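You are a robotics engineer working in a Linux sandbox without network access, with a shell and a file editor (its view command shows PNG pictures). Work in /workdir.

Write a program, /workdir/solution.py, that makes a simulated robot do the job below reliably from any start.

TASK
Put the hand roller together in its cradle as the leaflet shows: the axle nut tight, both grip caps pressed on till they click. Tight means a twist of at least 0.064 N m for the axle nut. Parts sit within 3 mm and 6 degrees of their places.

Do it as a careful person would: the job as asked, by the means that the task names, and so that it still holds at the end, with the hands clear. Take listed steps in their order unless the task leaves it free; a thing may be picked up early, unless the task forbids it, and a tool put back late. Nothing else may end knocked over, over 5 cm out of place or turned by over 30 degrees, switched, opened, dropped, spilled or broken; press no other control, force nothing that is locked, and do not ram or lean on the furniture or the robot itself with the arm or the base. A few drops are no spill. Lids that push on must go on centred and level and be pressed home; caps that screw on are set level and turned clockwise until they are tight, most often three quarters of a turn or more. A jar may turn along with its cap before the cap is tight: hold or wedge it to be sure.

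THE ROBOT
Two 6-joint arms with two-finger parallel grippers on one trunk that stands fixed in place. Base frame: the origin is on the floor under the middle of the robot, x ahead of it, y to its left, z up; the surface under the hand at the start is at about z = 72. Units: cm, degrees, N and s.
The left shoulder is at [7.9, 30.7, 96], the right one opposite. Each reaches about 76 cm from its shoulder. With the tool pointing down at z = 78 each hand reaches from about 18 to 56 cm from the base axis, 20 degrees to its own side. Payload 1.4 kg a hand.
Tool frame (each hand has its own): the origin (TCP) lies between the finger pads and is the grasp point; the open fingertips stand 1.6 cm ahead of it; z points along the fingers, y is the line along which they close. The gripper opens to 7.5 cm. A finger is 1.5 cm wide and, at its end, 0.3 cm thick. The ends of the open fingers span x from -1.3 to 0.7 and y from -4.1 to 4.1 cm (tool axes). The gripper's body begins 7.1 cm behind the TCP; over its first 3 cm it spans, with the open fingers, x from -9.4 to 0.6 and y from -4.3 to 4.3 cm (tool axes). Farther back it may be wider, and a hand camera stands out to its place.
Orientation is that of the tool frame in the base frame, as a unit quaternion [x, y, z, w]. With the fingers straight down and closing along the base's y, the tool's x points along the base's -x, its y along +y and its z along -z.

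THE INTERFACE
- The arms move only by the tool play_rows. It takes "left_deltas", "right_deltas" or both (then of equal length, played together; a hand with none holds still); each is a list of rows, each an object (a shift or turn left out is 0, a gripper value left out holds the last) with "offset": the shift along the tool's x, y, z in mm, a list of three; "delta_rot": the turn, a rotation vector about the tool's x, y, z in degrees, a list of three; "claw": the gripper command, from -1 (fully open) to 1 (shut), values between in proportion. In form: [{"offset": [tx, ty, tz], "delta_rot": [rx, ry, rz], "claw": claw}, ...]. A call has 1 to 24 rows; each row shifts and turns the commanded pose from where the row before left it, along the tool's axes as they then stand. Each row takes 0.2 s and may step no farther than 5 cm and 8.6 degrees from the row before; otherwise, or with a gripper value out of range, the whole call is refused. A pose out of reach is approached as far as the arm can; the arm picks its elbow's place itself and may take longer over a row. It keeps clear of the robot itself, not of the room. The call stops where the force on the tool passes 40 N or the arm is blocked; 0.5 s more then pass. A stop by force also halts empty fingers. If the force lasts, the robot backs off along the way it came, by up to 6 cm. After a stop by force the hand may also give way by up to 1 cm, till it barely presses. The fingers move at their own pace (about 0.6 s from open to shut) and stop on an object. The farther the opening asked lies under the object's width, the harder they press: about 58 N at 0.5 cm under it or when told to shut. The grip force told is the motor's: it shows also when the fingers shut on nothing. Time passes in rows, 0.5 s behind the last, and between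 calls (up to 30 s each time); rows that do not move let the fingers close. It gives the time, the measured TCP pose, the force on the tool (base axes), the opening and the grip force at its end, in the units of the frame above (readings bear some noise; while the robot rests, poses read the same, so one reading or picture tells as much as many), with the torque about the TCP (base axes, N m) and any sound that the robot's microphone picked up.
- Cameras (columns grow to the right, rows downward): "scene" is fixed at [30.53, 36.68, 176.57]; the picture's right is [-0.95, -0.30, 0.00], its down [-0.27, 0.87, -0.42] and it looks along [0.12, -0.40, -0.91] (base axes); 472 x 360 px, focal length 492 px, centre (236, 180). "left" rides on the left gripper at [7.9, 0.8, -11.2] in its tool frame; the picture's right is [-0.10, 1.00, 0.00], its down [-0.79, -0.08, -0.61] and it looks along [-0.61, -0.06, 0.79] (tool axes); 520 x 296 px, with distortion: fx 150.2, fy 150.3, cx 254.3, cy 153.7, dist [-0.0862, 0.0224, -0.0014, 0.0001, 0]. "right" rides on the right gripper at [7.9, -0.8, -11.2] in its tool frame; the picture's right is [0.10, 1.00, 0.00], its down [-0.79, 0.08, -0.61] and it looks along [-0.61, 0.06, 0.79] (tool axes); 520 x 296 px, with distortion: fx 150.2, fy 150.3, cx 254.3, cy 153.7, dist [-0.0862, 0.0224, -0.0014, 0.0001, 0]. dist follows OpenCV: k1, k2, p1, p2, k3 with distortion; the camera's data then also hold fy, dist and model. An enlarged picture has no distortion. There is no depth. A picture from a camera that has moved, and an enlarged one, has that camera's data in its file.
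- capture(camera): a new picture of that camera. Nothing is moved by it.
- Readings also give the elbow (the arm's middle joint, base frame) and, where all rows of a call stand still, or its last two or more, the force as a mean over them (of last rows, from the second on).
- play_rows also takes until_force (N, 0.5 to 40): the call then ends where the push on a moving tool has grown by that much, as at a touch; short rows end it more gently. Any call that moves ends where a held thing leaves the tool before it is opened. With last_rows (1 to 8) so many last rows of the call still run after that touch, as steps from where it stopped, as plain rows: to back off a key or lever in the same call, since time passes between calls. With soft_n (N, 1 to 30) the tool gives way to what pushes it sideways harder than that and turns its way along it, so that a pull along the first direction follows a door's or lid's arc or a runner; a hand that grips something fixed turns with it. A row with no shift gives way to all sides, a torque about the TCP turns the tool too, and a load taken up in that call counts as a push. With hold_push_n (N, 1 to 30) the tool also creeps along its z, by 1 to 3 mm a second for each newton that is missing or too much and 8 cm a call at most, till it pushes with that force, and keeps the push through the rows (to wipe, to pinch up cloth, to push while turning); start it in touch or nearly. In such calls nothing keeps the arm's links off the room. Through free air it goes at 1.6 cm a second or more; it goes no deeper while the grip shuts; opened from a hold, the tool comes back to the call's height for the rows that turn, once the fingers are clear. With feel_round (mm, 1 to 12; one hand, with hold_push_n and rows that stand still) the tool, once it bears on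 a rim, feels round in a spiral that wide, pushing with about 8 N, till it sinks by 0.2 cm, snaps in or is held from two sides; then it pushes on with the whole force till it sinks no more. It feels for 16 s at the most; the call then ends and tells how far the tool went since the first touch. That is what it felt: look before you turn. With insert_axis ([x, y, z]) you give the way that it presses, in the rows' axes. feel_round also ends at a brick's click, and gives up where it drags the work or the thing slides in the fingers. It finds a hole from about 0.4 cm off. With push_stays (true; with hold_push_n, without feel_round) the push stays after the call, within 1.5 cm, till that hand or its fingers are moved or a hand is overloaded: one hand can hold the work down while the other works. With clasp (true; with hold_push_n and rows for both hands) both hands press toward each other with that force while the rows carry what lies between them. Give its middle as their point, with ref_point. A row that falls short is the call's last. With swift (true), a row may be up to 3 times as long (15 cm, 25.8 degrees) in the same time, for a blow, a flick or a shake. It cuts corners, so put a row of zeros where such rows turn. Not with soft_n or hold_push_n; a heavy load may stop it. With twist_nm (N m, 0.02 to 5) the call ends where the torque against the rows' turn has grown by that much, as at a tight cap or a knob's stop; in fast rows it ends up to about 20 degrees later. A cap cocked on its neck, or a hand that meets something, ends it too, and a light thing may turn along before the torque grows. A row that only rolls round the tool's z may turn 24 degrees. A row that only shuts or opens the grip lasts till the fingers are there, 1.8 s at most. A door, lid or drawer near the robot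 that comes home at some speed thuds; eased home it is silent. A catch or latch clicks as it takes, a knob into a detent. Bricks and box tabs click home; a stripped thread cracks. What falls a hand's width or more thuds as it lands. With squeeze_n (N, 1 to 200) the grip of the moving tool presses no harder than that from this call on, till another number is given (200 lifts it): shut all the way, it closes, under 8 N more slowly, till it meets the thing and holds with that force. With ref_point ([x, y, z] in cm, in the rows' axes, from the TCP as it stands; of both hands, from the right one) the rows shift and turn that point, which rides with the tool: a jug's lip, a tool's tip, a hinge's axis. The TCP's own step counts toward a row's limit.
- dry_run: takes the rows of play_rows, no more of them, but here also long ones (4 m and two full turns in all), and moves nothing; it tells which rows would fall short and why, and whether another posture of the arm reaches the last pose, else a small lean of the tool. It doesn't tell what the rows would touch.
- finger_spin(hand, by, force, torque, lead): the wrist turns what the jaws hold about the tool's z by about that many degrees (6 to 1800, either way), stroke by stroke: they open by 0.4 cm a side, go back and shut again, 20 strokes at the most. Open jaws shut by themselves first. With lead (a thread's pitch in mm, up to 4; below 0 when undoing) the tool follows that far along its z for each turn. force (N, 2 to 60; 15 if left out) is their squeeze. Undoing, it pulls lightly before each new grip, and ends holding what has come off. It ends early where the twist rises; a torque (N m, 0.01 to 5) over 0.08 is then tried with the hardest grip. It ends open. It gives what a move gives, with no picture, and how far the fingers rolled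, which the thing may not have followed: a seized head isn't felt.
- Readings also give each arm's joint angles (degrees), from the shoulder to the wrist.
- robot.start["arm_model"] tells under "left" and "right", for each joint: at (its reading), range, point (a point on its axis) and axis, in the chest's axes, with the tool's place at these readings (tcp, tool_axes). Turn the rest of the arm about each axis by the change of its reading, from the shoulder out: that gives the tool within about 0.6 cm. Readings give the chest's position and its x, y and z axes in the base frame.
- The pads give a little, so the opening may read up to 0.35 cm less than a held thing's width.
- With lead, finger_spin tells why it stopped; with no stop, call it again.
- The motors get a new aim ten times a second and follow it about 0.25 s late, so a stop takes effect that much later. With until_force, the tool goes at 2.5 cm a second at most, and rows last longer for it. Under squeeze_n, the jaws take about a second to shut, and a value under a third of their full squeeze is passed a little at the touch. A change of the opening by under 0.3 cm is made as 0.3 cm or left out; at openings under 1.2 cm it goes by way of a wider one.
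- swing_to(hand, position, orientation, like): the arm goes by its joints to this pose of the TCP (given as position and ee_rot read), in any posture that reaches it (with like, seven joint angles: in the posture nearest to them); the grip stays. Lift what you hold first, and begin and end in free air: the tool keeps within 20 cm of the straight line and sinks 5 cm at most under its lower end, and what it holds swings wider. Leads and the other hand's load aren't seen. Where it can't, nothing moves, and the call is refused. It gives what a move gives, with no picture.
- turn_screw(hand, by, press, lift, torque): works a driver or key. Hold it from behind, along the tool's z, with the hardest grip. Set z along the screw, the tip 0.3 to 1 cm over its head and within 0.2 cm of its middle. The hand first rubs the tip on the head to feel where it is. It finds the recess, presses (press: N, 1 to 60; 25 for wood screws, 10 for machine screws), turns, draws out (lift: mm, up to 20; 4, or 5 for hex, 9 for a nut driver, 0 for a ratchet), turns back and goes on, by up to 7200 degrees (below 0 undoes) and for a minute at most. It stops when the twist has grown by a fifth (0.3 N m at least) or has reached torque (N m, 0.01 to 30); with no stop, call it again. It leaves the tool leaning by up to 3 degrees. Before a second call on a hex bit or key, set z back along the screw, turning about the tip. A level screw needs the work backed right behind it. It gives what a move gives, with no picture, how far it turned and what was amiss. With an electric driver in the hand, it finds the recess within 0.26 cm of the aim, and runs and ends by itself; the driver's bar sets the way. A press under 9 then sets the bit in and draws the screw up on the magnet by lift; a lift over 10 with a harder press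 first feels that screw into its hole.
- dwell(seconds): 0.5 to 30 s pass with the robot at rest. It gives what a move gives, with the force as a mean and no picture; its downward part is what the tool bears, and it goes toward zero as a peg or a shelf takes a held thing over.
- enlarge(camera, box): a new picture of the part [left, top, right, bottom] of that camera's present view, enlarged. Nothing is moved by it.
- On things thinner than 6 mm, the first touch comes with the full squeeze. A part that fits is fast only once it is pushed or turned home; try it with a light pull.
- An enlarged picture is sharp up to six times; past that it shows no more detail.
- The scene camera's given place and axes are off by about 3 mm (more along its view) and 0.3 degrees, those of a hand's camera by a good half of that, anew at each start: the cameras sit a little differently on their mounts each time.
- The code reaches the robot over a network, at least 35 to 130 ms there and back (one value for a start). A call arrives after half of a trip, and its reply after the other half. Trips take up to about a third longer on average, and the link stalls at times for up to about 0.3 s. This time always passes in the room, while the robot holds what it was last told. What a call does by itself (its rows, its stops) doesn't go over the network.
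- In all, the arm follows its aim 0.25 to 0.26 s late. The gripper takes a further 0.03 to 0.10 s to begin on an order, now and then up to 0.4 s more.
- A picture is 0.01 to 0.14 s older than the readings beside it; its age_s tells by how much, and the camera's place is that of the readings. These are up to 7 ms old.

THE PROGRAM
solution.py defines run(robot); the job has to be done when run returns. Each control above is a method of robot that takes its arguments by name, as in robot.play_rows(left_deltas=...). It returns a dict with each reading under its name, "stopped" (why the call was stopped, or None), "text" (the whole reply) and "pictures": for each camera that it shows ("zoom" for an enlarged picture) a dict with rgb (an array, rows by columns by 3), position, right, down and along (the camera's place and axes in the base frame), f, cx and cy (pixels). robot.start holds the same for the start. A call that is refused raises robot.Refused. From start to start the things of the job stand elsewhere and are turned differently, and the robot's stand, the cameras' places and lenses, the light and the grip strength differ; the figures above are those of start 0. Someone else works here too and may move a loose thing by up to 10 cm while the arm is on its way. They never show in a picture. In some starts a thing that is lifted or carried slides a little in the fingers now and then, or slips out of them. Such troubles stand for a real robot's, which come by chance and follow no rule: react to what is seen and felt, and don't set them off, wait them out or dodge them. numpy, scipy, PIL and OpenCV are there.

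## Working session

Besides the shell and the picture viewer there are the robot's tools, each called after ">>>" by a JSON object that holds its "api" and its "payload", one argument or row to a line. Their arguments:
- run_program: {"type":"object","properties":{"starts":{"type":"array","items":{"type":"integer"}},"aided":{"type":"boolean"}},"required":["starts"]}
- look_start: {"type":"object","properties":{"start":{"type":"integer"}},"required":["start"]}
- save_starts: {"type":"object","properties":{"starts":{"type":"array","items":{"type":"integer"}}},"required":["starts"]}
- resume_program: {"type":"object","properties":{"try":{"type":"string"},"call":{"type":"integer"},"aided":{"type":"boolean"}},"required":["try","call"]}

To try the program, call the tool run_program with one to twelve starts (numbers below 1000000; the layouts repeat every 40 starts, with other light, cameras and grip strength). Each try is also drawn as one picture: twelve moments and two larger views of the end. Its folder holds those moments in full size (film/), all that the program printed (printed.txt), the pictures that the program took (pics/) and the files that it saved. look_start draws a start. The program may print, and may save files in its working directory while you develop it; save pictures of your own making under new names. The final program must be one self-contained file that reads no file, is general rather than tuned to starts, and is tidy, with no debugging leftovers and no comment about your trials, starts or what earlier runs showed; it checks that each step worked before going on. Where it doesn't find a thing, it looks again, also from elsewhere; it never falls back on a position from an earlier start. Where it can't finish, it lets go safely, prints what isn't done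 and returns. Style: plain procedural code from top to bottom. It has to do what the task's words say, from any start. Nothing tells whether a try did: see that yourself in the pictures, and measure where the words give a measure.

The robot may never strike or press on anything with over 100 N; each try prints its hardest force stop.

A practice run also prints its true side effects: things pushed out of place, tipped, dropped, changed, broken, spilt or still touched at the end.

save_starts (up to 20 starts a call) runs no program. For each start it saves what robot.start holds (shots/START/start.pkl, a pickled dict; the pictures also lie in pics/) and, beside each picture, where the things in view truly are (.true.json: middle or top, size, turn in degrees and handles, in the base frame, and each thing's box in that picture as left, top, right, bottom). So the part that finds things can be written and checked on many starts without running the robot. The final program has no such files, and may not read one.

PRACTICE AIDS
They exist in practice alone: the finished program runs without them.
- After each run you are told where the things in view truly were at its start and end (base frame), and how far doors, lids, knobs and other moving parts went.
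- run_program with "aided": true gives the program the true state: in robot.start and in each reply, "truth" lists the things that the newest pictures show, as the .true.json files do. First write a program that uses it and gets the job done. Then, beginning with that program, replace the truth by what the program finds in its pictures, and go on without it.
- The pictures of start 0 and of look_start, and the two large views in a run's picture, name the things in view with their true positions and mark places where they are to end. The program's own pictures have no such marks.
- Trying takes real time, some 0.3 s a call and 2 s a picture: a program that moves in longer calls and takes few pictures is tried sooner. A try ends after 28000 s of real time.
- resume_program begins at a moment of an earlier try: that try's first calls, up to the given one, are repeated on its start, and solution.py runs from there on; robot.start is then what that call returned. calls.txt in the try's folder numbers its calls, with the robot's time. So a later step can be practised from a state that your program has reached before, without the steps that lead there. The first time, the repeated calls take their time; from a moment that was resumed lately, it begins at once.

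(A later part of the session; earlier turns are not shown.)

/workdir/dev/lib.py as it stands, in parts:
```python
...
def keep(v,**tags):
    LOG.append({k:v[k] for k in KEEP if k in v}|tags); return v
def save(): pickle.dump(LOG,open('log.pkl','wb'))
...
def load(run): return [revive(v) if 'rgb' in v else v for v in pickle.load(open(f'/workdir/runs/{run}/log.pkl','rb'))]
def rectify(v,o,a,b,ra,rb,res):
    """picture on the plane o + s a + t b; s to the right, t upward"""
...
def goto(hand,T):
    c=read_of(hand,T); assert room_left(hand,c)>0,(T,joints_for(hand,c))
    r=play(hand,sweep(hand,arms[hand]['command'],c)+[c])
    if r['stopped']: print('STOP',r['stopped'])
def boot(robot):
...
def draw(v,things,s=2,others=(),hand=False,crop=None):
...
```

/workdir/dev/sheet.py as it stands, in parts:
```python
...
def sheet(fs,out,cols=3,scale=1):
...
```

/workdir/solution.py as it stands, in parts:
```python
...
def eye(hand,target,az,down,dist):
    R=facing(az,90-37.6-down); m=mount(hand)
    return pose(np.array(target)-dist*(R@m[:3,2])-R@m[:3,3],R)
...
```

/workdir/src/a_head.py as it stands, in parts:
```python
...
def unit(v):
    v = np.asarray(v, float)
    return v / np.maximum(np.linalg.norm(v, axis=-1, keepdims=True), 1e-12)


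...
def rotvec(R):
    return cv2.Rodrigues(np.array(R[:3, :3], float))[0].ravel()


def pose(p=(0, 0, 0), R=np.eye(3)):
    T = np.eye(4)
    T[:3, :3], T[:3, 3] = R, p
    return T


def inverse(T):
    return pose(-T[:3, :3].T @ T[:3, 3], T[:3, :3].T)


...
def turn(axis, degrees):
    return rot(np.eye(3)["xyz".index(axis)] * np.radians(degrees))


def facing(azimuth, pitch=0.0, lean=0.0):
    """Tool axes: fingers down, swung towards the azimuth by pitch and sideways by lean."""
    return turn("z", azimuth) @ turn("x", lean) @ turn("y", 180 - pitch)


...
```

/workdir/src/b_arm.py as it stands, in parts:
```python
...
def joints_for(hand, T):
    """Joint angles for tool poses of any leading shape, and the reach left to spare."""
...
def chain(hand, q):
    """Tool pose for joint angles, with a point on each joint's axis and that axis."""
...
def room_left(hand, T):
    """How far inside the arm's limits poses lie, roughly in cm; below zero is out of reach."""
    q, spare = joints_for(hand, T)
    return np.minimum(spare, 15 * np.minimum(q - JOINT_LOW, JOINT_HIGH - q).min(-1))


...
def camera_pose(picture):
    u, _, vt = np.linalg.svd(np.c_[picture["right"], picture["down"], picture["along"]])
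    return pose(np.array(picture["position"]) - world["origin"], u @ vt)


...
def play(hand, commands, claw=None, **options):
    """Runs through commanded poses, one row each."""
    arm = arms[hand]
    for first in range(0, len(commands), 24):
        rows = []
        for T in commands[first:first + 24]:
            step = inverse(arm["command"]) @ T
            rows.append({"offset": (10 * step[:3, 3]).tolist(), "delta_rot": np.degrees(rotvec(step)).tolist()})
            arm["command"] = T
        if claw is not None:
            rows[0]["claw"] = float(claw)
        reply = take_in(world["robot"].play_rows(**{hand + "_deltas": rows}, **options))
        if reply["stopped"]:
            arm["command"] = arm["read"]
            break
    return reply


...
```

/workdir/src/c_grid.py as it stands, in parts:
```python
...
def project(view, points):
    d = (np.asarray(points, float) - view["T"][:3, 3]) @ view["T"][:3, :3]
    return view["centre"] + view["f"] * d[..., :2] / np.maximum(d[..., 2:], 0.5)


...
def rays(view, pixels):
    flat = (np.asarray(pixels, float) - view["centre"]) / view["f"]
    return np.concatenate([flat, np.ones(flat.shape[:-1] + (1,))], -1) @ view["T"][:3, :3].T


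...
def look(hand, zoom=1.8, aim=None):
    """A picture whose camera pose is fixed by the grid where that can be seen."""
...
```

```bash
cd /workdir; cat dev/lib.py dev/sheet.py solution.py
```

```text
import glob, pickle, sys, time
for _f in sorted(glob.glob('/workdir/src/[a-y]_*.py')):
    exec(compile(open(_f).read(), _f, 'exec'), globals())
np.set_printoptions(precision=2,suppress=True,linewidth=170)
from sheet import sheet
LOG=[]
KEEP=('rgb','T','f','centre','hand','tool','width','fixed')
def keep(v,**tags):
    LOG.append({k:v[k] for k in KEEP if k in v}|tags); return v
def save(): pickle.dump(LOG,open('log.pkl','wb'))
def revive(v):
    return make_view(dict(rgb=v['rgb'],f=v['f'],cx=v['centre'][0]+.5,cy=v['centre'][1]+.5),v['T'])|v
def load(run): return [revive(v) if 'rgb' in v else v for v in pickle.load(open(f'/workdir/runs/{run}/log.pkl','rb'))]
def rectify(v,o,a,b,ra,rb,res):
    """picture on the plane o + s a + t b; s to the right, t upward"""
    s=np.arange(ra[0],ra[1],res);t=np.arange(rb[1],rb[0],-res)
    P=np.array(o,float)+s[None,:,None]*np.array(a,float)+t[:,None,None]*np.array(b,float)
    im=cv2.remap(v['rgb'],project(v,P).astype(np.float32),None,cv2.INTER_CUBIC)
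    for k in np.arange(np.ceil(ra[0]*2),ra[1]*2)/2:
        x=int(round((k-ra[0])/res)); cv2.line(im,(x,im.shape[0]-8),(x,im.shape[0]),(255,255,0),1)
        if k%1==0: cv2.putText(im,'%g'%k,(x-5,im.shape[0]-11),0,0.38,(255,255,0))
    for k in np.arange(np.ceil(rb[0]*2),rb[1]*2)/2:
        y=int(round((rb[1]-k)/res)); cv2.line(im,(0,y),(8,y),(255,255,0),1)
        if k%1==0: cv2.putText(im,'%g'%k,(10,y+4),0,0.38,(255,255,0))
    return im
def goto(hand,T):
    c=read_of(hand,T); assert room_left(hand,c)>0,(T,joints_for(hand,c))
    r=play(hand,sweep(hand,arms[hand]['command'],c)+[c])
    if r['stopped']: print('STOP',r['stopped'])
def boot(robot):
    wake(robot)
    views={}
    for hand,s in zip(HANDS,(1,-1)):
        goto(hand,pose([38,22*s,20],facing(0,0)))
        v=snap(hand,1.25,carry(tool(hand),[0,0,12.]))
        T=grid_search(v,7.2); fit=grid_fit(v,T,np.diag([1.]*3+[.03]*3)**2) 
        m=mat_middle(v,T); print(hand,m,m-twist_between(v['T'],T,v['tool'][:3,3])[:2],fit is not None)
        views[hand]=(v,T,m)
    mid=np.mean([m-twist_between(v['T'],T,v['tool'][:3,3])[:2] for v,T,m in views.values()],0)
    off=np.r_[mid,0]; world['origin']=world['origin']+off
    for hand,(v,T,m) in views.items():
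        for k in ('read','command'): arms[hand][k]=shifted(arms[hand][k],-off)
        v['T']=shifted(v['T'],-off); v['tool']=shifted(v['tool'],-off)
        learn_from(v,grid_fit(v,shifted(T,-np.r_[m,0]),np.diag([1.]*3+[.03]*3)**2)); keep(v,tag='boot')
    print('origin',world['origin'])
def draw(v,things,s=2,others=(),hand=False,crop=None):
    im=cv2.resize(v['rgb'],None,fx=s,fy=s,interpolation=cv2.INTER_CUBIC); im=(255*(im/255.)**0.75).astype(np.uint8)
    P=[]
    for kind,T in things:
        sh=SHAPES[kind] if isinstance(kind,str) else kind
        pts,_=shown_edges(v,sh,T,others); P.append(carry(T,pts))
    if hand: P.append(carry(v['tool'],hand_corners(v['width'])))
    for u in (project(v,np.concatenate(P))+0.5)*s-0.5:
        if abs(u).max()<5000: cv2.circle(im,tuple(int(round(x)) for x in u),0 if s<2 else 1,(255,0,255),-1)
    if crop:
        c=((project(v,np.concatenate(P)).mean(0) if len(np.concatenate(P)) else np.array([260,148]))*s).astype(int); w,h=crop
        x=np.clip(c[0]-w//2,0,im.shape[1]-w);y=np.clip(c[1]-h//2,0,im.shape[0]-h); im=im[y:y+h,x:x+w]
    return im
def show(T): return '%s tilt %.1f yaw %.1f'%(T[:3,3],angle_between(T[:3,2],UP),heading(T[:3,0]))
import sys
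from PIL import Image
def sheet(fs,out,cols=3,scale=1):
    ims=[Image.open(f).convert('RGB') if isinstance(f,str) else Image.fromarray(f) for f in fs]
    ims=[im.resize((int(im.width*scale),int(im.height*scale)),Image.BICUBIC) if scale!=1 else im for im in ims]
    w=max(i.width for i in ims);h=max(i.height for i in ims)
    cols=min(cols,len(ims))
    rows=(len(ims)+cols-1)//cols
    S=Image.new('RGB',(w*cols,h*rows))
    for i,im in enumerate(ims): S.paste(im,((i%cols)*w,(i//cols)*h))
    S.save(out)
if __name__=='__main__':
    sheet(sys.argv[4:],sys.argv[1],int(sys.argv[2]),float(sys.argv[3]))
import sys; sys.path.insert(0,'/workdir/dev')
from lib import *
def eye(hand,target,az,down,dist):
    R=facing(az,90-37.6-down); m=mount(hand)
    return pose(np.array(target)-dist*(R@m[:3,2])-R@m[:3,3],R)
def shot(hand,tag,target,az,down,dist,zooms,extra=()):
    while room_left(hand,read_of(hand,eye(hand,target,az,down,dist)))<0.1:
        down-=3
        if down<20: print('skip',tag); return
    goto(hand,eye(hand,target,az,down,dist))
    T0=tool(hand)
    v=keep(look(hand,1.6,target),tag=tag+'_w')
    print(tag,v['fixed'],twist_between(T0,tool(hand))[:3]*10,tool(hand)[:3,3])
    for z in zooms: keep(snap(hand,z,target),tag=tag)
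    for i,t in enumerate(extra): keep(snap(hand,6,t),tag=tag+str(i))
def run(robot):
    boot(robot)
    goto('right',pose([-15,-45,25],facing(-30,0)))
    h='left'
    ax=np.array([5.5,6,0])
    for az in (-20,-70,20):
        shot(h,'axle',ax+[0,0,6],az,35,23,[3.5],[ax+[0,0,9.5],ax+[0,0,.5]])
    for az in (-10,-60):
        shot(h,'pins',ax+[0,-11,5],az,35,21,[3.5],[ax+[0,-8,6],ax+[0,-14.5,6]])
    shot(h,'top',ax+[0,-2,2],-20,75,25,[3.5],[ax,ax+[0,-8,4],ax+[0,-14.5,4]])
    shot(h,'bushB',[3.5,24,.75],0,35,20,[6])
    shot(h,'bushB',[3.5,24,.75],0,75,19,[6])
    o=np.array([47.5,8,72.6])
    shot(h,'bushA',np.array([51.7,24.2,73.3])-o,0,35,20,[6])
    shot(h,'bushA',np.array([51.7,24.2,73.3])-o,0,75,19,[6])
    shot(h,'sleeve',np.array([44,13.7,79.6])-o,0,75,19,[6])
    shot(h,'core',np.array([32.5,14.5,79.6])-o,-30,80,19,[6])
    goto(h,pose([-15,45,25],facing(30,0)))
    h='right'
    goto(h,pose([-5,-25,22],facing(0,0)))
    for tag,p in (('grip',[42.4,-18.8,73.7]),('nut',[45.3,-28.3,73.1]),('cap',[43.5,1.1,73.2])):
        shot(h,tag,np.array(p)-o,0,35,21,[6 if tag!='grip' else 4])
        shot(h,tag,np.array(p)-o,0,80,20,[6 if tag!='grip' else 4])
    shot(h,'arm',np.array([31.3,-3.3,74.3])-o,14,80,22,[3.2])
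    # the other gripper
    goto(h,pose([-5,-25,22],facing(0,0)))
    goto('left',pose([-5,8,16],facing(0,0))); keep(look('left'),tag='lw')
    for az in (80,45):
        shot(h,'finger',carry(tool('left'),[-2,0,-5]),az,15,28,[3],[carry(tool('left'),[0,-3.7,0])])
        LOG[-1]['other']=LOG[-2]['other']=LOG[-3]['other']=tool('left')
    keep(snap('left',3,carry(tool('left'),[0,0,-1])),tag='own')
    play('left',[arms['left']['command']]*4,claw=1)
    keep(snap('left',3,carry(tool('left'),[0,0,-1])),tag='own')
    keep(snap(h,3,carry(tool('left'),[-2,0,-5])),tag='shut',other=tool('left'))
    save()
```

View /workdir/start0/pics/000_scene.png

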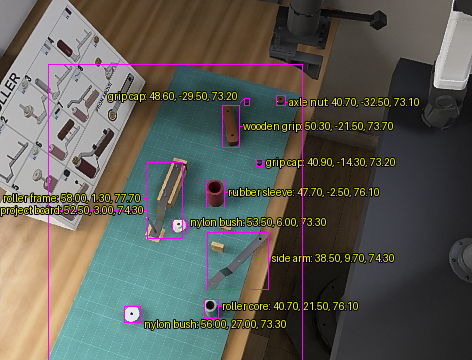

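```bash
cd /workdir; ls pics runs/008_start1 runs/008_start1/film shots/0 shots/0/pics; cat shots/1/pics/*scene*.true.json | head -150
```

```text
pics:
a.png
b.png

runs/008_start1:
calls.txt
film
film.png
log.pkl
pics
printed.txt
solution.py

runs/008_start1/film:
00_0s.png
01_5s.png
02_12s.png
03_19s.png
04_24s.png
05_31s.png
06_44s.png
07_50s.png
08_56s.png
09_62s.png
10_69s.png
11_74s.png

shots/0:
pics
start.pkl

shots/0/pics:
000_left.json
000_left.png
000_left.true.json
000_right.json
000_right.png
000_right.true.json
000_scene.json
000_scene.png
000_scene.true.json
{"time_s": 0.0, "things": [{"name": "nylon bush", "centre": [51.7, 24.2, 73.3], "size": [3.0, 2.9, 1.5], "yaw": 124.0, "tilt": 0, "foot_top_z": [72.6, 74.1], "box": [139, 242, 152, 255]}, {"name": "roller core", "centre": [32.5, 14.5, 76.1], "size": [2.5, 2.5, 7.0], "yaw": -86.0, "tilt": 0, "foot_top_z": [72.6, 79.6], "box": [225, 262, 236, 276]}, {"name": "rubber sleeve", "centre": [44.0, 13.7, 76.1], "size": [3.8, 3.8, 7.0], "yaw": -171.0, "tilt": 0, "foot_top_z": [72.6, 79.6], "box": [187, 224, 206, 245]}, {"name": "nylon bush", "centre": [51.0, 32.0, 73.3], "size": [3.0, 2.9, 1.5], "yaw": 90.0, "tilt": 180, "foot_top_z": [72.6, 74.1], "box": [117, 268, 130, 281]}, {"name": "wooden grip", "centre": [42.4, -18.8, 73.7], "size": [10.4, 2.6, 2.2], "yaw": 99.0, "tilt": 0, "foot_top_z": [72.6, 74.8], "box": [273, 140, 293, 166]}, {"name": "side arm", "centre": [31.3, -3.3, 74.3], "size": [17.6, 2.2, 3.4], "yaw": -76.0, "tilt": 0, "foot_top_z": [72.6, 76.0], "box": [264, 189, 298, 249]}, {"name": "axle nut", "centre": [45.3, -28.3, 73.1], "size": [2.2, 2.2, 1.0], "yaw": 90.0, "tilt": 0, "foot_top_z": [72.6, 73.6]}, {"name": "grip cap", "centre": [43.5, 1.1, 73.2], "size": [1.4, 1.4, 1.2], "yaw": 73.0, "tilt":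 0, "foot_top_z": [72.6, 73.8], "box": [230, 197, 236, 204]}, {"name": "grip cap", "centre": [45.2, 7.2, 73.2], "size": [1.4, 1.4, 1.2], "yaw": 141.0, "tilt": 0, "foot_top_z": [72.6, 73.8], "box": [209, 211, 215, 217]}, {"name": "project board", "centre": [47.5, 8.0, 74.3], "size": [78.0, 33.0, 4.5], "yaw": -90.0, "tilt": 0, "foot_top_z": [72.0, 76.5], "box": [42, 71, 345, 360]}, {"name": "roller frame", "centre": [53.0, 6.3, 77.7], "size": [17.6, 2.2, 10.2], "yaw": -90.0, "tilt": 0, "foot_top_z": [72.6, 82.8], "box": [163, 162, 215, 219]}]}
```

```bash
cd /workdir; cat > dev/truth.py <<'E'
import json,glob,numpy as np
def truth(s):
    out=[]
    for f in sorted(glob.glob(f'/workdir/shots/{s}/pics/*.true.json')):
        for t in json.load(open(f))['things']:
            if not any(o['name']==t['name'] and o['centre']==t['centre'] for o in out): out.append(t)
    return out
if __name__=='__main__':
    for s in range(20):
        T=truth(s); b=[t for t in T if t['name']=='project board'][0]['centre']
        print(s,'board',b[:2],' | '.join('%s %.0f,%.0f%s%s'%(t['name'].split()[-1],t['centre'][0]-b[0],t['centre'][1]-b[1],' y%d'%t['yaw'] if t['name'] in('side arm','wooden grip') else '',' T%d'%t['tilt'] if t['tilt'] else '') for t in T if t['name'] not in('project board','roller frame')))
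E
python3 dev/truth.py; ls runs/002_start1 runs/003_start0/pics | head -40; cat runs/008_start1/printed.txt | tail -30
```

```text
0 board [52.5, 3.0] bush 1,3 | core -12,18 | sleeve -5,-6 | bush 4,24 T180 | grip -2,-24 y-63 | arm -14,7 y-117 | nut -12,-36 | cap -12,-17 | cap -4,-32
1 board [47.5, 8.0] bush 4,16 | core -15,6 | sleeve -4,6 | bush 4,24 T180 | grip -5,-27 y99 | arm -16,-11 y-76 | nut -2,-36 | cap -4,-7 | cap -2,-1
2 board [37.5, 3.0] bush -14,20 | core -10,-2 | sleeve -11,12 | bush 4,24 T180 | grip -2,6 y143 | arm 2,34 y35 | nut -16,-15 | cap 0,-15 | cap -2,-22 | leaflet 33,7
runs/002_start1:
pics

runs/003_start0/pics:
000_left.json
000_left.png
000_right.json
000_right.png
000_scene.json
000_scene.png
001_zoom.json
001_zoom.png
002_zoom.json
002_zoom.png
003_zoom.json
003_zoom.png
004_zoom.json
004_zoom.png
005_zoom.json
005_zoom.png
006_zoom.json
006_zoom.png
007_zoom.json
007_zoom.png
008_zoom.json
008_zoom.png
009_zoom.json
009_zoom.png
010_zoom.json
010_zoom.png
011_zoom.json
011_zoom.png
left [48.  8.] [47.52  8.28] False
right [48.  8.] [47.77  8.27] False
origin [47.65  8.27 72.6 ]
axle True [0.66 0.56 0.31] [-1.44  9.46 11.14]
axle True [-0.29 -1.98  0.18] [ 3.26 13.17 11.07]
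axle True [-0.23  0.27 -0.92] [-2.17  4.01 10.58]
pins True [-0.87  0.59 -0.5 ] [-0.76 -3.5   8.92]
pins True [-0.45  0.28  0.22] [2.38 0.34 9.  ]
top True [ 0.98 -0.25 -0.52] [-0.46  6.55 11.18]
bushB True [ 1.4   0.43 -0.01] [-1.88 24.12  3.64]
bushB True [ 0.82 -0.82 -0.08] [ 0.82 24.34  5.56]
bushA True [ 0.1  -0.19  0.09] [-1.52 16.44  3.72]
bushA True [0.39 0.15 0.46] [ 1.29 16.23  5.41]
sleeve True [-1.63  2.61  0.46] [-6.59  8.24 12.91]
core True [-0.01 -0.04 -1.59] [-16.35   7.16  11.7 ]
grip True [ 0.08 -2.1  -1.46] [-11.38 -27.66   4.22]
grip True [2.3  0.26 0.7 ] [ -7.05 -26.96   7.05]
nut True [0.01 1.22 0.57] [ -8.55 -36.51   4.04]
nut True [-0.1   0.12  0.26] [ -4.42 -36.88   6.39]
cap True [ 1.64 -1.66 -2.87] [-9.85 -8.08  3.39]
cap True [ 0.89 -0.72 -0.16] [-7.14 -7.2   5.77]
arm True [-1.94 -0.82 -1.86] [-17.85 -12.74   8.71]
finger True [ 0.61  0.64 -0.34] [-4.43 -5.94 23.97]
finger True [-0.18  0.19 -0.48] [-12.15  -2.64  23.83]Traceback (most recent call last):
  File "/workdir/dev/truth.py", line 10, in <module>
    T=truth(s); b=[t for t in T if t['name']=='project board'][0]['centre']
                  ~~~~~~~~~~~~~~~~~~~~~~~~~~~~~~~~~~~~~~~~~~~~^^^
IndexError: list index out of range
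```

```bash
cd /workdir; cat > dev/truth.py <<'E'
import json,glob,numpy as np
def truth(s):
    out=[]
    for f in sorted(glob.glob(f'/workdir/shots/{s}/pics/*.true.json')):
        for t in json.load(open(f))['things']:
            if not any(o['name']==t['name'] and o['centre']==t['centre'] for o in out): out.append(t)
    return out
if __name__=='__main__':
    for s in range(20):
        T=truth(s); f=[t for t in T if t['name']=='roller frame'][0]['centre']; b=[f[0]-5.5,f[1]+1.7]
        print(s,'board',np.round(b,1),' | '.join('%s %.0f,%.0f%s%s'%(t['name'].split()[-1],t['centre'][0]-b[0],t['centre'][1]-b[1],' y%d'%t['yaw'] if t['name'] in('side arm','wooden grip') else '',' T%d'%t['tilt'] if t['tilt'] else '') for t in T if t['name'] not in('project board','roller frame')))
E
python3 dev/truth.py; cat runs/003_start0/solution.py | head -30; ls runs/*/pics | head -5
```

```text
0 board [52.5  3. ] bush 1,3 | core -12,18 | sleeve -5,-6 | bush 4,24 T180 | grip -2,-24 y-63 | arm -14,7 y-117 | nut -12,-36 | cap -12,-17 | cap -4,-32
1 board [47.5  8. ] bush 4,16 | core -15,6 | sleeve -4,6 | bush 4,24 T180 | grip -5,-27 y99 | arm -16,-11 y-76 | nut -2,-36 | cap -4,-7 | cap -2,-1
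2 board [37.5  3. ] bush -14,20 | core -10,-2 | sleeve -11,12 | bush 4,24 T180 | grip -2,6 y143 | arm 2,34 y35 | nut -16,-15 | cap 0,-15 | cap -2,-22 | leaflet 33,7
import numpy as np
from PIL import Image
def run(robot):
    n=0
    for box in [[0,0,150,115],[0,110,150,225],[40,30,120,110],[60,60,150,140],[0,90,80,170],[30,130,120,220],[130,150,210,245],[190,220,280,325],[200,85,300,175],[110,290,160,330],[160,165,240,240]]:
        r=robot.enlarge(camera="scene", box=box)
        p=r["pictures"]["zoom"]
        print(box,p["rgb"].shape,{k:v for k,v in p.items() if k!='rgb'})
        Image.fromarray(p["rgb"]).save(f"z{n}.png"); n+=1
    print(r["text"])
    print(r.keys())
    print([a for a in dir(robot) if not a.startswith('__')])
runs/002_start1/pics:
000_left.json
000_left.png
000_right.json
000_right.pngTraceback (most recent call last):
  File "/workdir/dev/truth.py", line 10, in <module>
    T=truth(s); f=[t for t in T if t['name']=='roller frame'][0]['centre']; b=[f[0]-5.5,f[1]+1.7]
                  ~~~~~~~~~~~~~~~~~~~~~~~~~~~~~~~~~~~~~~~~~~~^^^
IndexError: list index out of range
```

```bash
cd /workdir; cat > dev/truth.py <<'E'
import json,glob,numpy as np
BOARD={0:(52.5,3),1:(47.5,8),2:(37.5,3),5:(37.5,3),3:(57.5,3),4:(47.5,13),17:(47.5,13),6:(57.5,-2),9:(57.5,-2),7:(52.5,13),8:(57.5,-7),10:(42.5,-2),14:(42.5,-2),15:(42.5,-2),11:(52.5,8),16:(52.5,8),18:(52.5,8),12:(52.5,3),19:(52.5,3),13:(47.5,-7)}
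def truth(s):
    out=[]
    for f in sorted(glob.glob(f'/workdir/shots/{s}/pics/*.true.json')):
        for t in json.load(open(f))['things']:
            if not any(o['name']==t['name'] and o['centre']==t['centre'] for o in out): out.append(t)
    return out
if __name__=='__main__':
    for s in range(20):
        T=truth(s); b=BOARD[s]
        print(s,'board',np.round(b,1),' | '.join('%s %.0f,%.0f%s%s'%(t['name'].split()[-1],t['centre'][0]-b[0],t['centre'][1]-b[1],' y%d'%t['yaw'] if t['name'] in('side arm','wooden grip') else '',' T%d'%t['tilt'] if t['tilt'] else '') for t in T if t['name'] not in('project board','roller frame')))
E
python3 dev/truth.py; ls runs/003_start0; python3 dev/sheet.py pics/a.png 3 1 runs/003_start0/z{2,3,4,5,6,7}.png
```

```text
0 board [52.5  3. ] bush 1,3 | core -12,18 | sleeve -5,-6 | bush 4,24 T180 | grip -2,-24 y-63 | arm -14,7 y-117 | nut -12,-36 | cap -12,-17 | cap -4,-32
1 board [47.5  8. ] bush 4,16 | core -15,6 | sleeve -4,6 | bush 4,24 T180 | grip -5,-27 y99 | arm -16,-11 y-76 | nut -2,-36 | cap -4,-7 | cap -2,-1
2 board [37.5  3. ] bush -14,20 | core -10,-2 | sleeve -11,12 | bush 4,24 T180 | grip -2,6 y143 | arm 2,34 y35 | nut -16,-15 | cap 0,-15 | cap -2,-22 | leaflet 33,7
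3 board [57.5  3. ] bush -6,32 | core -3,19 | sleeve -3,-4 | bush 4,24 T180 | grip -5,-35 y135 | arm -16,5 y94 | nut -11,-13
4 board [47.5 13. ] bush 3,11 | core 2,32 | sleeve -2,16 | bush 4,24 T180 | grip 2,-30 y-32 | arm -8,3 y39 T6 | nut 2,6 | cap 1,-10 | cap -13,-22
5 board [37.5  3. ] bush -3,3 | core 2,16 | sleeve -7,33 | bush 4,24 T180 | grip -12,-18 y-68 | arm -7,15 y-126 | nut 4,-35 | cap -7,-32 | cap -0,-28 | leaflet 32,-3
6 board [57.5 -2. ] bush -5,32 | core -14,18 | sleeve -12,28 | bush 4,24 T180 | grip -17,-14 y99 T14 | arm -9,1 y135 T7 | nut -6,-12
7 board [52.5 13. ] bush -8,22 | core -13,24 | sleeve -4,-2 | bush 4,24 T180 | grip -15,-14 y-148 | arm -9,7 y8 | nut -1,-22 | cap 2,1 | cap -13,-21
8 board [57.5 -7. ] bush 2,-15 | core -2,34 | sleeve -2,18 | grip -12,-15 y-30 | arm -7,0 y13 T5 | nut -17,15 T22 | cap -8,-32 | cap -3,-10
9 board [57.5 -2. ] bush -14,16 | core -14,11 | sleeve -13,1 | bush 4,24 T180 | grip 1,-34 y-30 | arm -4,-1 y-110 T5 | nut -7,-35 | cap -14,-27 | cap -11,-23
10 board [42.5 -2. ] bush -16,-11 | core -16,19 | sleeve -7,-5 | bush 4,24 T180 | grip -0,-5 y73 | arm -6,11 y100 | nut -7,-33 | cap -13,-7 | cap -12,-24
11 board [52.5  8. ] bush -3,8 | core -14,6 | sleeve -8,31 | bush 4,24 T180 | grip -11,-28 y-8 | arm -20,-5 y89 T90 | nut 2,-29
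12 board [52.5  3. ] bush -1,23 | core -7,28 | sleeve -14,3 | bush 4,24 T180 | grip -12,-20 y86 | arm -7,-4 y-16 | nut -7,2 | cap -4,-18 | cap -17,-22
13 board [47.5 -7. ] bush -17,-7 T19 | core 0,12 | sleeve 2,33 | bush 4,24 T180 | grip -0,-12 y-114 | arm -8,-8 y80 | nut -0,-2 | cap 4,10 | cap -3,-23
14 board [42.5 -2. ] bush 3,12 | core -15,-3 | sleeve -8,13 | bush 4,24 T180 | grip -14,-14 y-7 | arm -9,-1 y-90 | nut 1,-10 | cap -19,-25 T180 | cap 1,-4
15 board [42.5 -2. ] bush -3,-13 | core -16,-5 | sleeve 3,34 | bush 4,24 T180 | grip 4,-24 y-82 | arm -4,12 y-91 | nut -1,-32 | cap -1,-27 | cap -14,5
16 board [52.5  8. ] bush -7,28 | core -1,-6 | sleeve -13,20 | bush 4,24 T180 | grip 0,-25 y37 | arm -1,6 y-80 | nut -15,-1 | cap -13,-31
17 board [47.5 13. ] bush -17,14 T20 | core -13,7 | sleeve -1,-10 | bush 4,24 T180 | grip -4,-24 y89 | arm -5,29 y-97 | nut -15,-27 | cap -11,-35 | cap -17,-4 T87
18 board [52.5  8. ] bush -16,-8 | core -2,28 | sleeve -12,32 | bush 4,24 T180 | grip -6,-35 y-133 | arm -6,8 y117 | nut -14,-21 | cap -14,-2
19 board [52.5  3. ] bush -16,-6 | core -6,31 | sleeve -13,11 | bush 4,24 T180 | grip -13,-19 y125 | arm -2,7 y-87 | nut -3,1 | cap -2,-8 | cap -16,-0
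calls.txt
film
film.png
pics
printed.txt
solution.py
z0.png
z1.png
z10.png
z2.png
z3.png
z4.png
z5.png
z6.png
z7.png
z8.png
z9.png
```

View /workdir/pics/a.png

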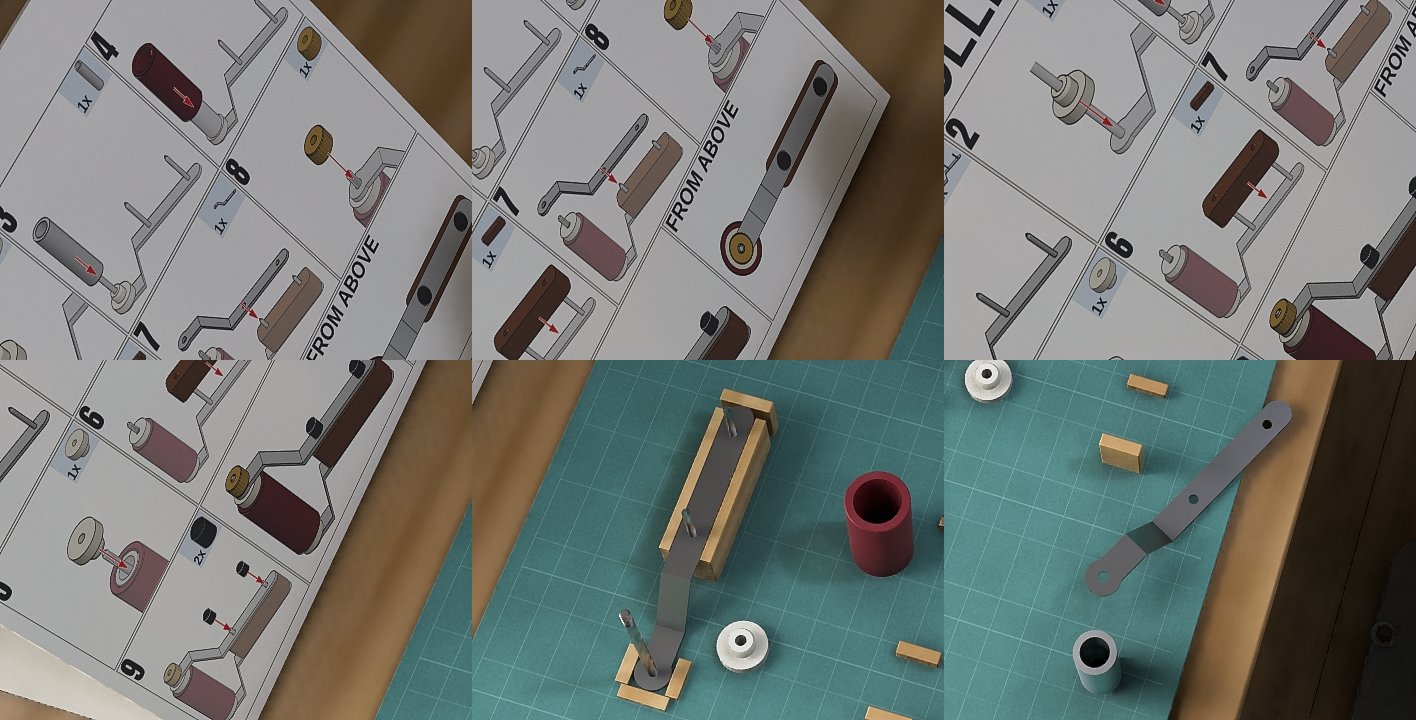

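```bash
cd /workdir; cat > dev/t1.py <<'E'
from lib import *
L=load('008_start1')
own=[v for v in L if v['tag']=='own']
ims=[draw(v,[],s=2,hand=True) for v in own]
sheet(ims,'/workdir/pics/a.png',1)
for v in own: print(v['width'],v['f'])
import pickle
ims=[]
for s in (0,1,2,5,7,10,13,14,15):
    st=pickle.load(open(f'/workdir/shots/{s}/start.pkl','rb')); p=st['pictures']['scene']
    world['origin']=np.zeros(3); v=dict(T=camera_pose(p),f=p['f'],centre=np.array([p['cx'],p['cy']]))
    im=(255*(p['rgb']/255.)**0.5).astype(np.uint8).copy()
    for z,c in ((89,(255,0,255)),):
        P=np.array([(-10,-40,z),(12,-40,z),(12,40,z),(-10,40,z)],float)
        cv2.polylines(im,[project(v,P).astype(np.int32)],True,c,1)
    ims.append(im)
sheet(ims,'/workdir/pics/b.png',3)
E
cd dev; python3 t1.py
```

```text
7.49 432.0
0.0 432.0
```

View /workdir/pics/a.png

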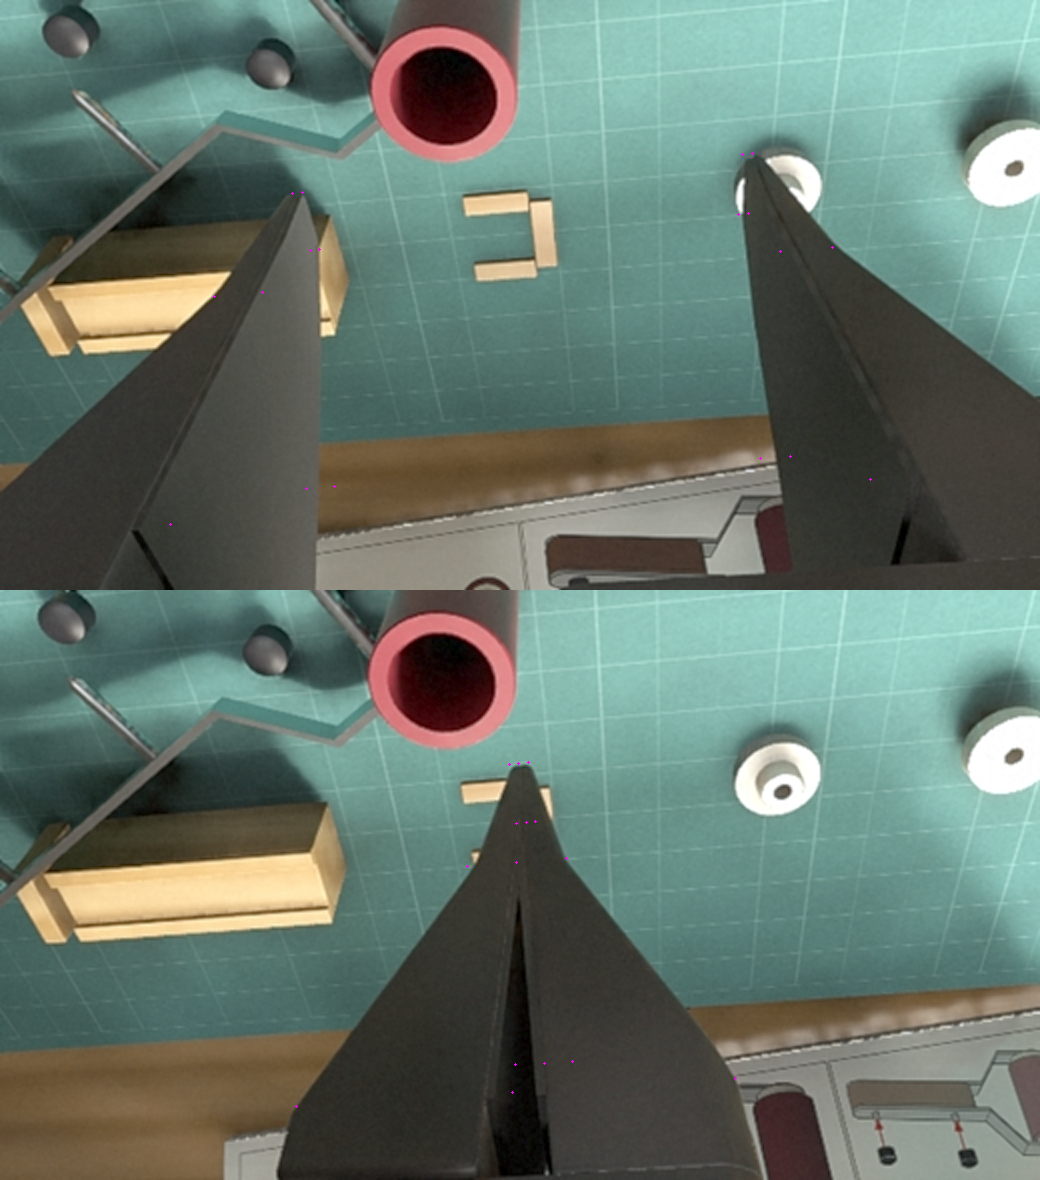

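View /workdir/pics/b.png

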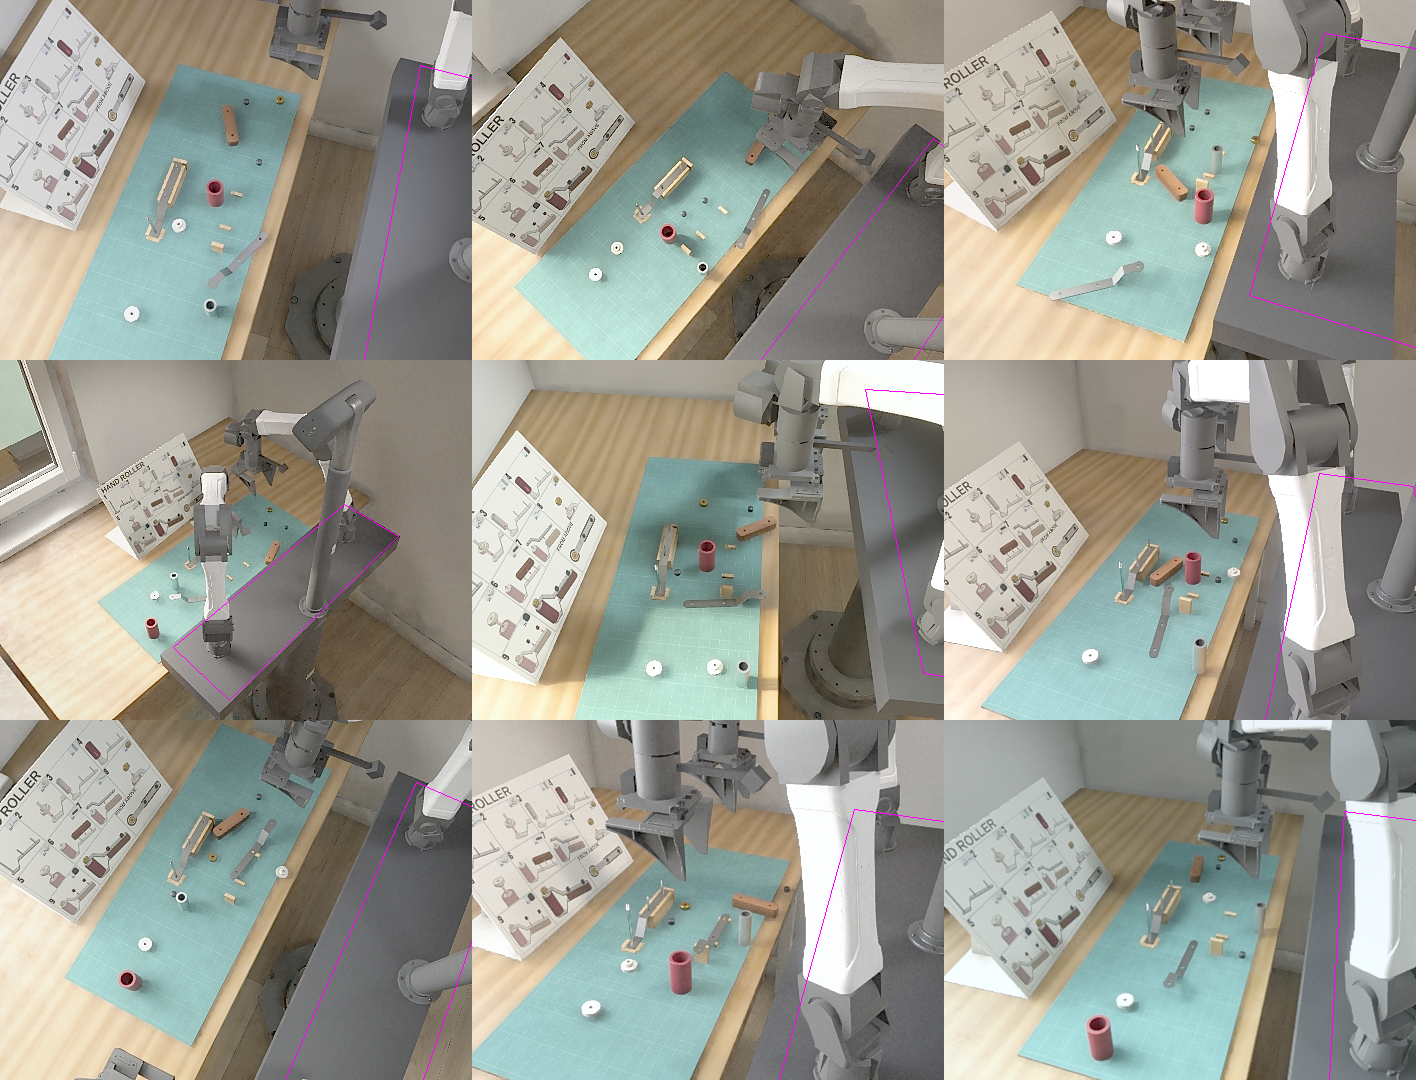

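```bash
cd /workdir; cat > dev/t1.py <<'E'
from lib import *
import pickle
world['origin']=np.zeros(3)
def sv(s):
    p=pickle.load(open(f'/workdir/shots/{s}/start.pkl','rb'))['pictures']['scene']
    return dict(T=camera_pose(p),f=p['f'],centre=np.array([p['cx'],p['cy']]))
def tri(obs):
    A=np.zeros((3,3));b=np.zeros(3)
    for s,u in obs:
        v=sv(s);d=unit(rays(v,u));M=np.eye(3)-np.outer(d,d);A+=M;b+=M@v['T'][:3,3]
    return np.linalg.solve(A,b)
print(tri([(0,(400,60)),(1,(443,126)),(13,(398,51)),(7,(362,22))]),tri([(2,(270,321)),(5,(162,295))]))
L=load('008_start1')
ims=[]
for v in L:
    if v['tag'] in('axle','axle1','pins','top0'):
        print(v['tag'],v['T'][:3,3])
ims=[]
ax=[v for v in L if v['tag']=='axle1']
for v in ax[:3]:
    ims.append(rectify(v,[4.58,0,0],[0,-1,0],[0,0,1],(-8.5,0.5),(-0.5,4),0.016))
v=[v for v in L if v['tag']=='pins'][0]
ims.append(rectify(v,[4.58,0,0],[0,-1,0],[0,0,1],(-3.5,5.5),(0,4.5),0.016))
sheet(ims,'/workdir/pics/a.png',2)
v=[v for v in L if v['tag']=='arm'][0]
sheet([draw(v,[('frame',pose([5.48,6.0,0],turn('z',-90)))],s=2) for v in L if v['tag'] in('axle1',)]+[cv2.resize(v['rgb'],None,fx=2,fy=2)],'/workdir/pics/b.png',2,0.7)
E
cd dev; python3 t1.py
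```

```text
[ 17.77 -39.89  89.97] [16.32 41.71 81.57]
axle [-11.56  13.88  19.44]
axle1 [-11.56  13.88  19.44]
axle [ 0.38 23.79 19.4 ]
axle1 [ 0.38 23.79 19.4 ]
axle [-12.71   1.12  19.  ]
axle1 [-12.71   1.12  19.  ]
pins [-11.46  -0.79  17.21]
pins [-2.38 10.29 17.29]
top0 [-6.84  9.93 22.95]
```

View /workdir/pics/b.png

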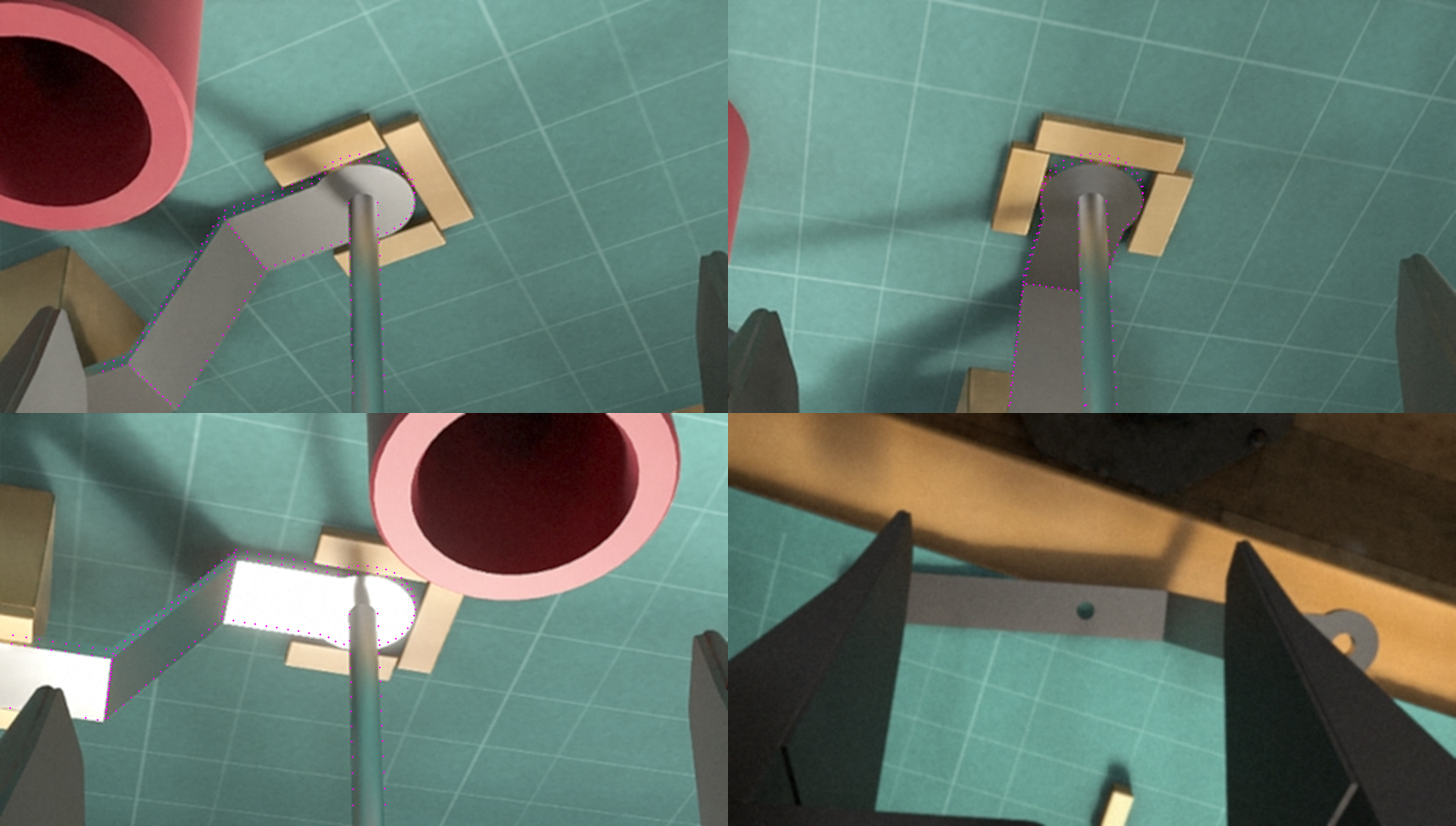

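```bash
cd /workdir; cat > solution.py <<'E'
import sys; sys.path.insert(0,'/workdir/dev')
from lib import *
def Q(hand,T): return joints_for(hand,T)[0]
def run(robot):
    boot(robot)
    h='left'
    goto('right',pose([-15,-45,25],facing(-30,0)))
    rng=np.random.default_rng(0)
    D=[]
    for T in (pose([5,6,16],facing(-20,25)),pose([-10,20,14],facing(0,0)),pose([0,0,15],facing(-90,0))):
        goto(h,T)
        q=Q(h,arms[h]['command']);q0=q.copy()
        for k in range(60):
            step=np.radians(0.1)*(1 if (k+7)//15%2==0 else -1)
            q=q+step
            play(h,[chain(h,q)[0]])
            D.append((q-q0,Q(h,arms[h]['read'])-q0,world['reply']['time'],arms[h]['force']))
    pickle.dump(D,open('D.pkl','wb'))
    print(world['reply']['text'])
    goto(h,pose([-15,10,25],facing(-30,0)))
    for az,pitch in ((0,0),(-90,0),(-150,20)):
      for z in (1,6,12,18):
        for x in (30,27,24,22,20,18,16):
            T=pose(np.array([x,0,72.6+z])-world['origin'],facing(az,pitch))
            step=inverse(arms[h]['command'])@T
            r=robot.dry_run(left_deltas=[{"offset": (10 * step[:3, 3]).tolist(), "delta_rot": np.degrees(rotvec(step)).tolist()}])
            print(az,pitch,z,x,'%.1f'%room_left(h,T),r['text'][:330].replace('\n',' '))
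    goto(h,pose([-8,5,20],facing(-140,30)))
    keep(look(h,1.0),tag='plat')
    goto(h,pose([-8,15,16],facing(-130,45)))
    keep(look(h,1.0),tag='plat')
    save()
E
```

```text
(no output)
```

>>> {"api": "run_program", "payload": {
  "starts": [1]
}}

```text
start 1: the program crashed; ended at 170 s after 273 calls; force stops 0; side effects: none; picture: runs/009_start1/film.png
truly, at the start (base frame, cm): nylon bush middle [51.7, 24.2, 73.3], turned 124.0 degrees; roller core middle [32.5, 14.5, 76.1], turned -86.0 degrees; rubber sleeve middle [44.0, 13.7, 76.1], turned -171.0 degrees; nylon bush middle [51.0, 32.0, 73.3], turned 90.0 degrees; wooden grip middle [42.4, -18.8, 73.7], turned 99.0 degrees; side arm middle [31.3, -3.3, 74.3], turned -76.0 degrees; axle nut middle [45.3, -28.3, 73.1], turned 90.0 degrees; grip cap middle [43.5, 1.1, 73.2], turned 73.0 degrees; grip cap middle [45.2, 7.2, 73.2], turned 141.0 degrees; project board middle [47.5, 8.0, 74.3], turned -90.0 degrees; roller frame middle [53.0, 6.3, 77.7], turned -90.0 degrees
truly, at the end (base frame, cm): nylon bush middle [51.7, 24.2, 73.3], turned 124.0 degrees; roller core middle [32.5, 14.5, 76.1], turned -86.0 degrees; rubber sleeve middle [44.0, 13.7, 76.1], turned -171.0 degrees; nylon bush middle [51.0, 32.0, 73.3], turned 90.0 degrees; wooden grip middle [42.4, -18.8, 73.7], turned 99.0 degrees; side arm middle [31.3, -3.3, 74.3], turned -76.0 degrees; axle nut middle [45.3, -28.3, 73.1], turned 90.0 degrees; grip cap middle [43.5, 1.1, 73.2], turned 73.0 degrees; grip cap middle [45.2, 7.2, 73.2], turned 141.0 degrees; project board middle [47.5, 8.0, 74.3], turned -90.0 degrees; roller frame middle [53.0, 6.3, 77.7], turned -90.0 degrees
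t hand would fall short: row 1 (row 1: the arm would meet the robot's body; short by 2.6 cm and 10.0 degrees; no clear posture reaches the last pose from here; it does with the tool turned by [12.0, 7.0, -5.0] degrees about the base axes)
-150 20 6 20 7.7 left hand would fall short: row 1 (row 1: the arm would meet the robot's body; short by 5.0 cm and 20.0 degrees; no clear posture reaches the last pose from here; it does with the tool turned by [-15.0, 26.0, 0.0] degrees about the base axes)
-150 20 6 18 8.6 left hand would fall short: row 1 (row 1: the arm would meet the robot's body; short by 7.4 cm and 28.0 degrees; no clear posture reaches the last pose from here)
-150 20 6 16 9.5 left hand would fall short: row 1 (row 1: the arm would meet the robot's body; short by 9.5 cm and 35.0 degrees; no clear posture reaches the last pose from here)
-150 20 12 30 4.0 every row is in reach
-150 20 12 27 5.0 every row is in reach
-150 20 12 24 6.1 every row is in reach
-150 20 12 22 6.9 every row is in reach
-150 20 12 20 7.7 every row is in reach
-150 20 12 18 8.6 left hand would fall short: row 1 (row 1: the arm would meet the robot's body; short by 4.0 cm and 17.0 degrees; no clear posture reaches the last pose from here)
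-150 20 12 16 9.5 left hand would fall short: row 1 (row 1: the arm would meet the robot's body; short by 6.0 cm and 26.0 degrees; no clear posture reaches the last pose from here)
-150 20 18 30 4.0 every row is in reach
-150 20 18 27 5.0 every row is in reach
-150 20 18 24 6.0 every row is in reach
-150 20 18 22 6.5 every row is in reach
-150 20 18 20 6.9 every row is in reach
-150 20 18 18 7.4 every row is in reach
-150 20 18 16 7.8 every row is in reach
Traceback (most recent call last):
  File "solution.py", line 28, in run
    goto(h,pose([-8,5,20],facing(-140,30)))
    ~~~~^^^^^^^^^^^^^^^^^^^^^^^^^^^^^^^^^^^
  File "/workdir/dev/lib.py", line 27, in goto
    c=read_of(hand,T); assert room_left(hand,c)>0,(T,joints_for(hand,c))
                              ^^^^^^^^^^^^^^^^^^^
AssertionError: (array([[ 0.66,  0.64, -0.38, -8.  ],
       [ 0.56, -0.77, -0.32,  5.  ],
       [-0.5 ,  0.  , -0.87, 20.  ],
       [ 0.  ,  0.  ,  0.  ,  1.  ]]), (array([-0.37,  0.58,  1.3 ,  1.54, -0.46,  2.22]), np.float64(7.087277020552456)))
```

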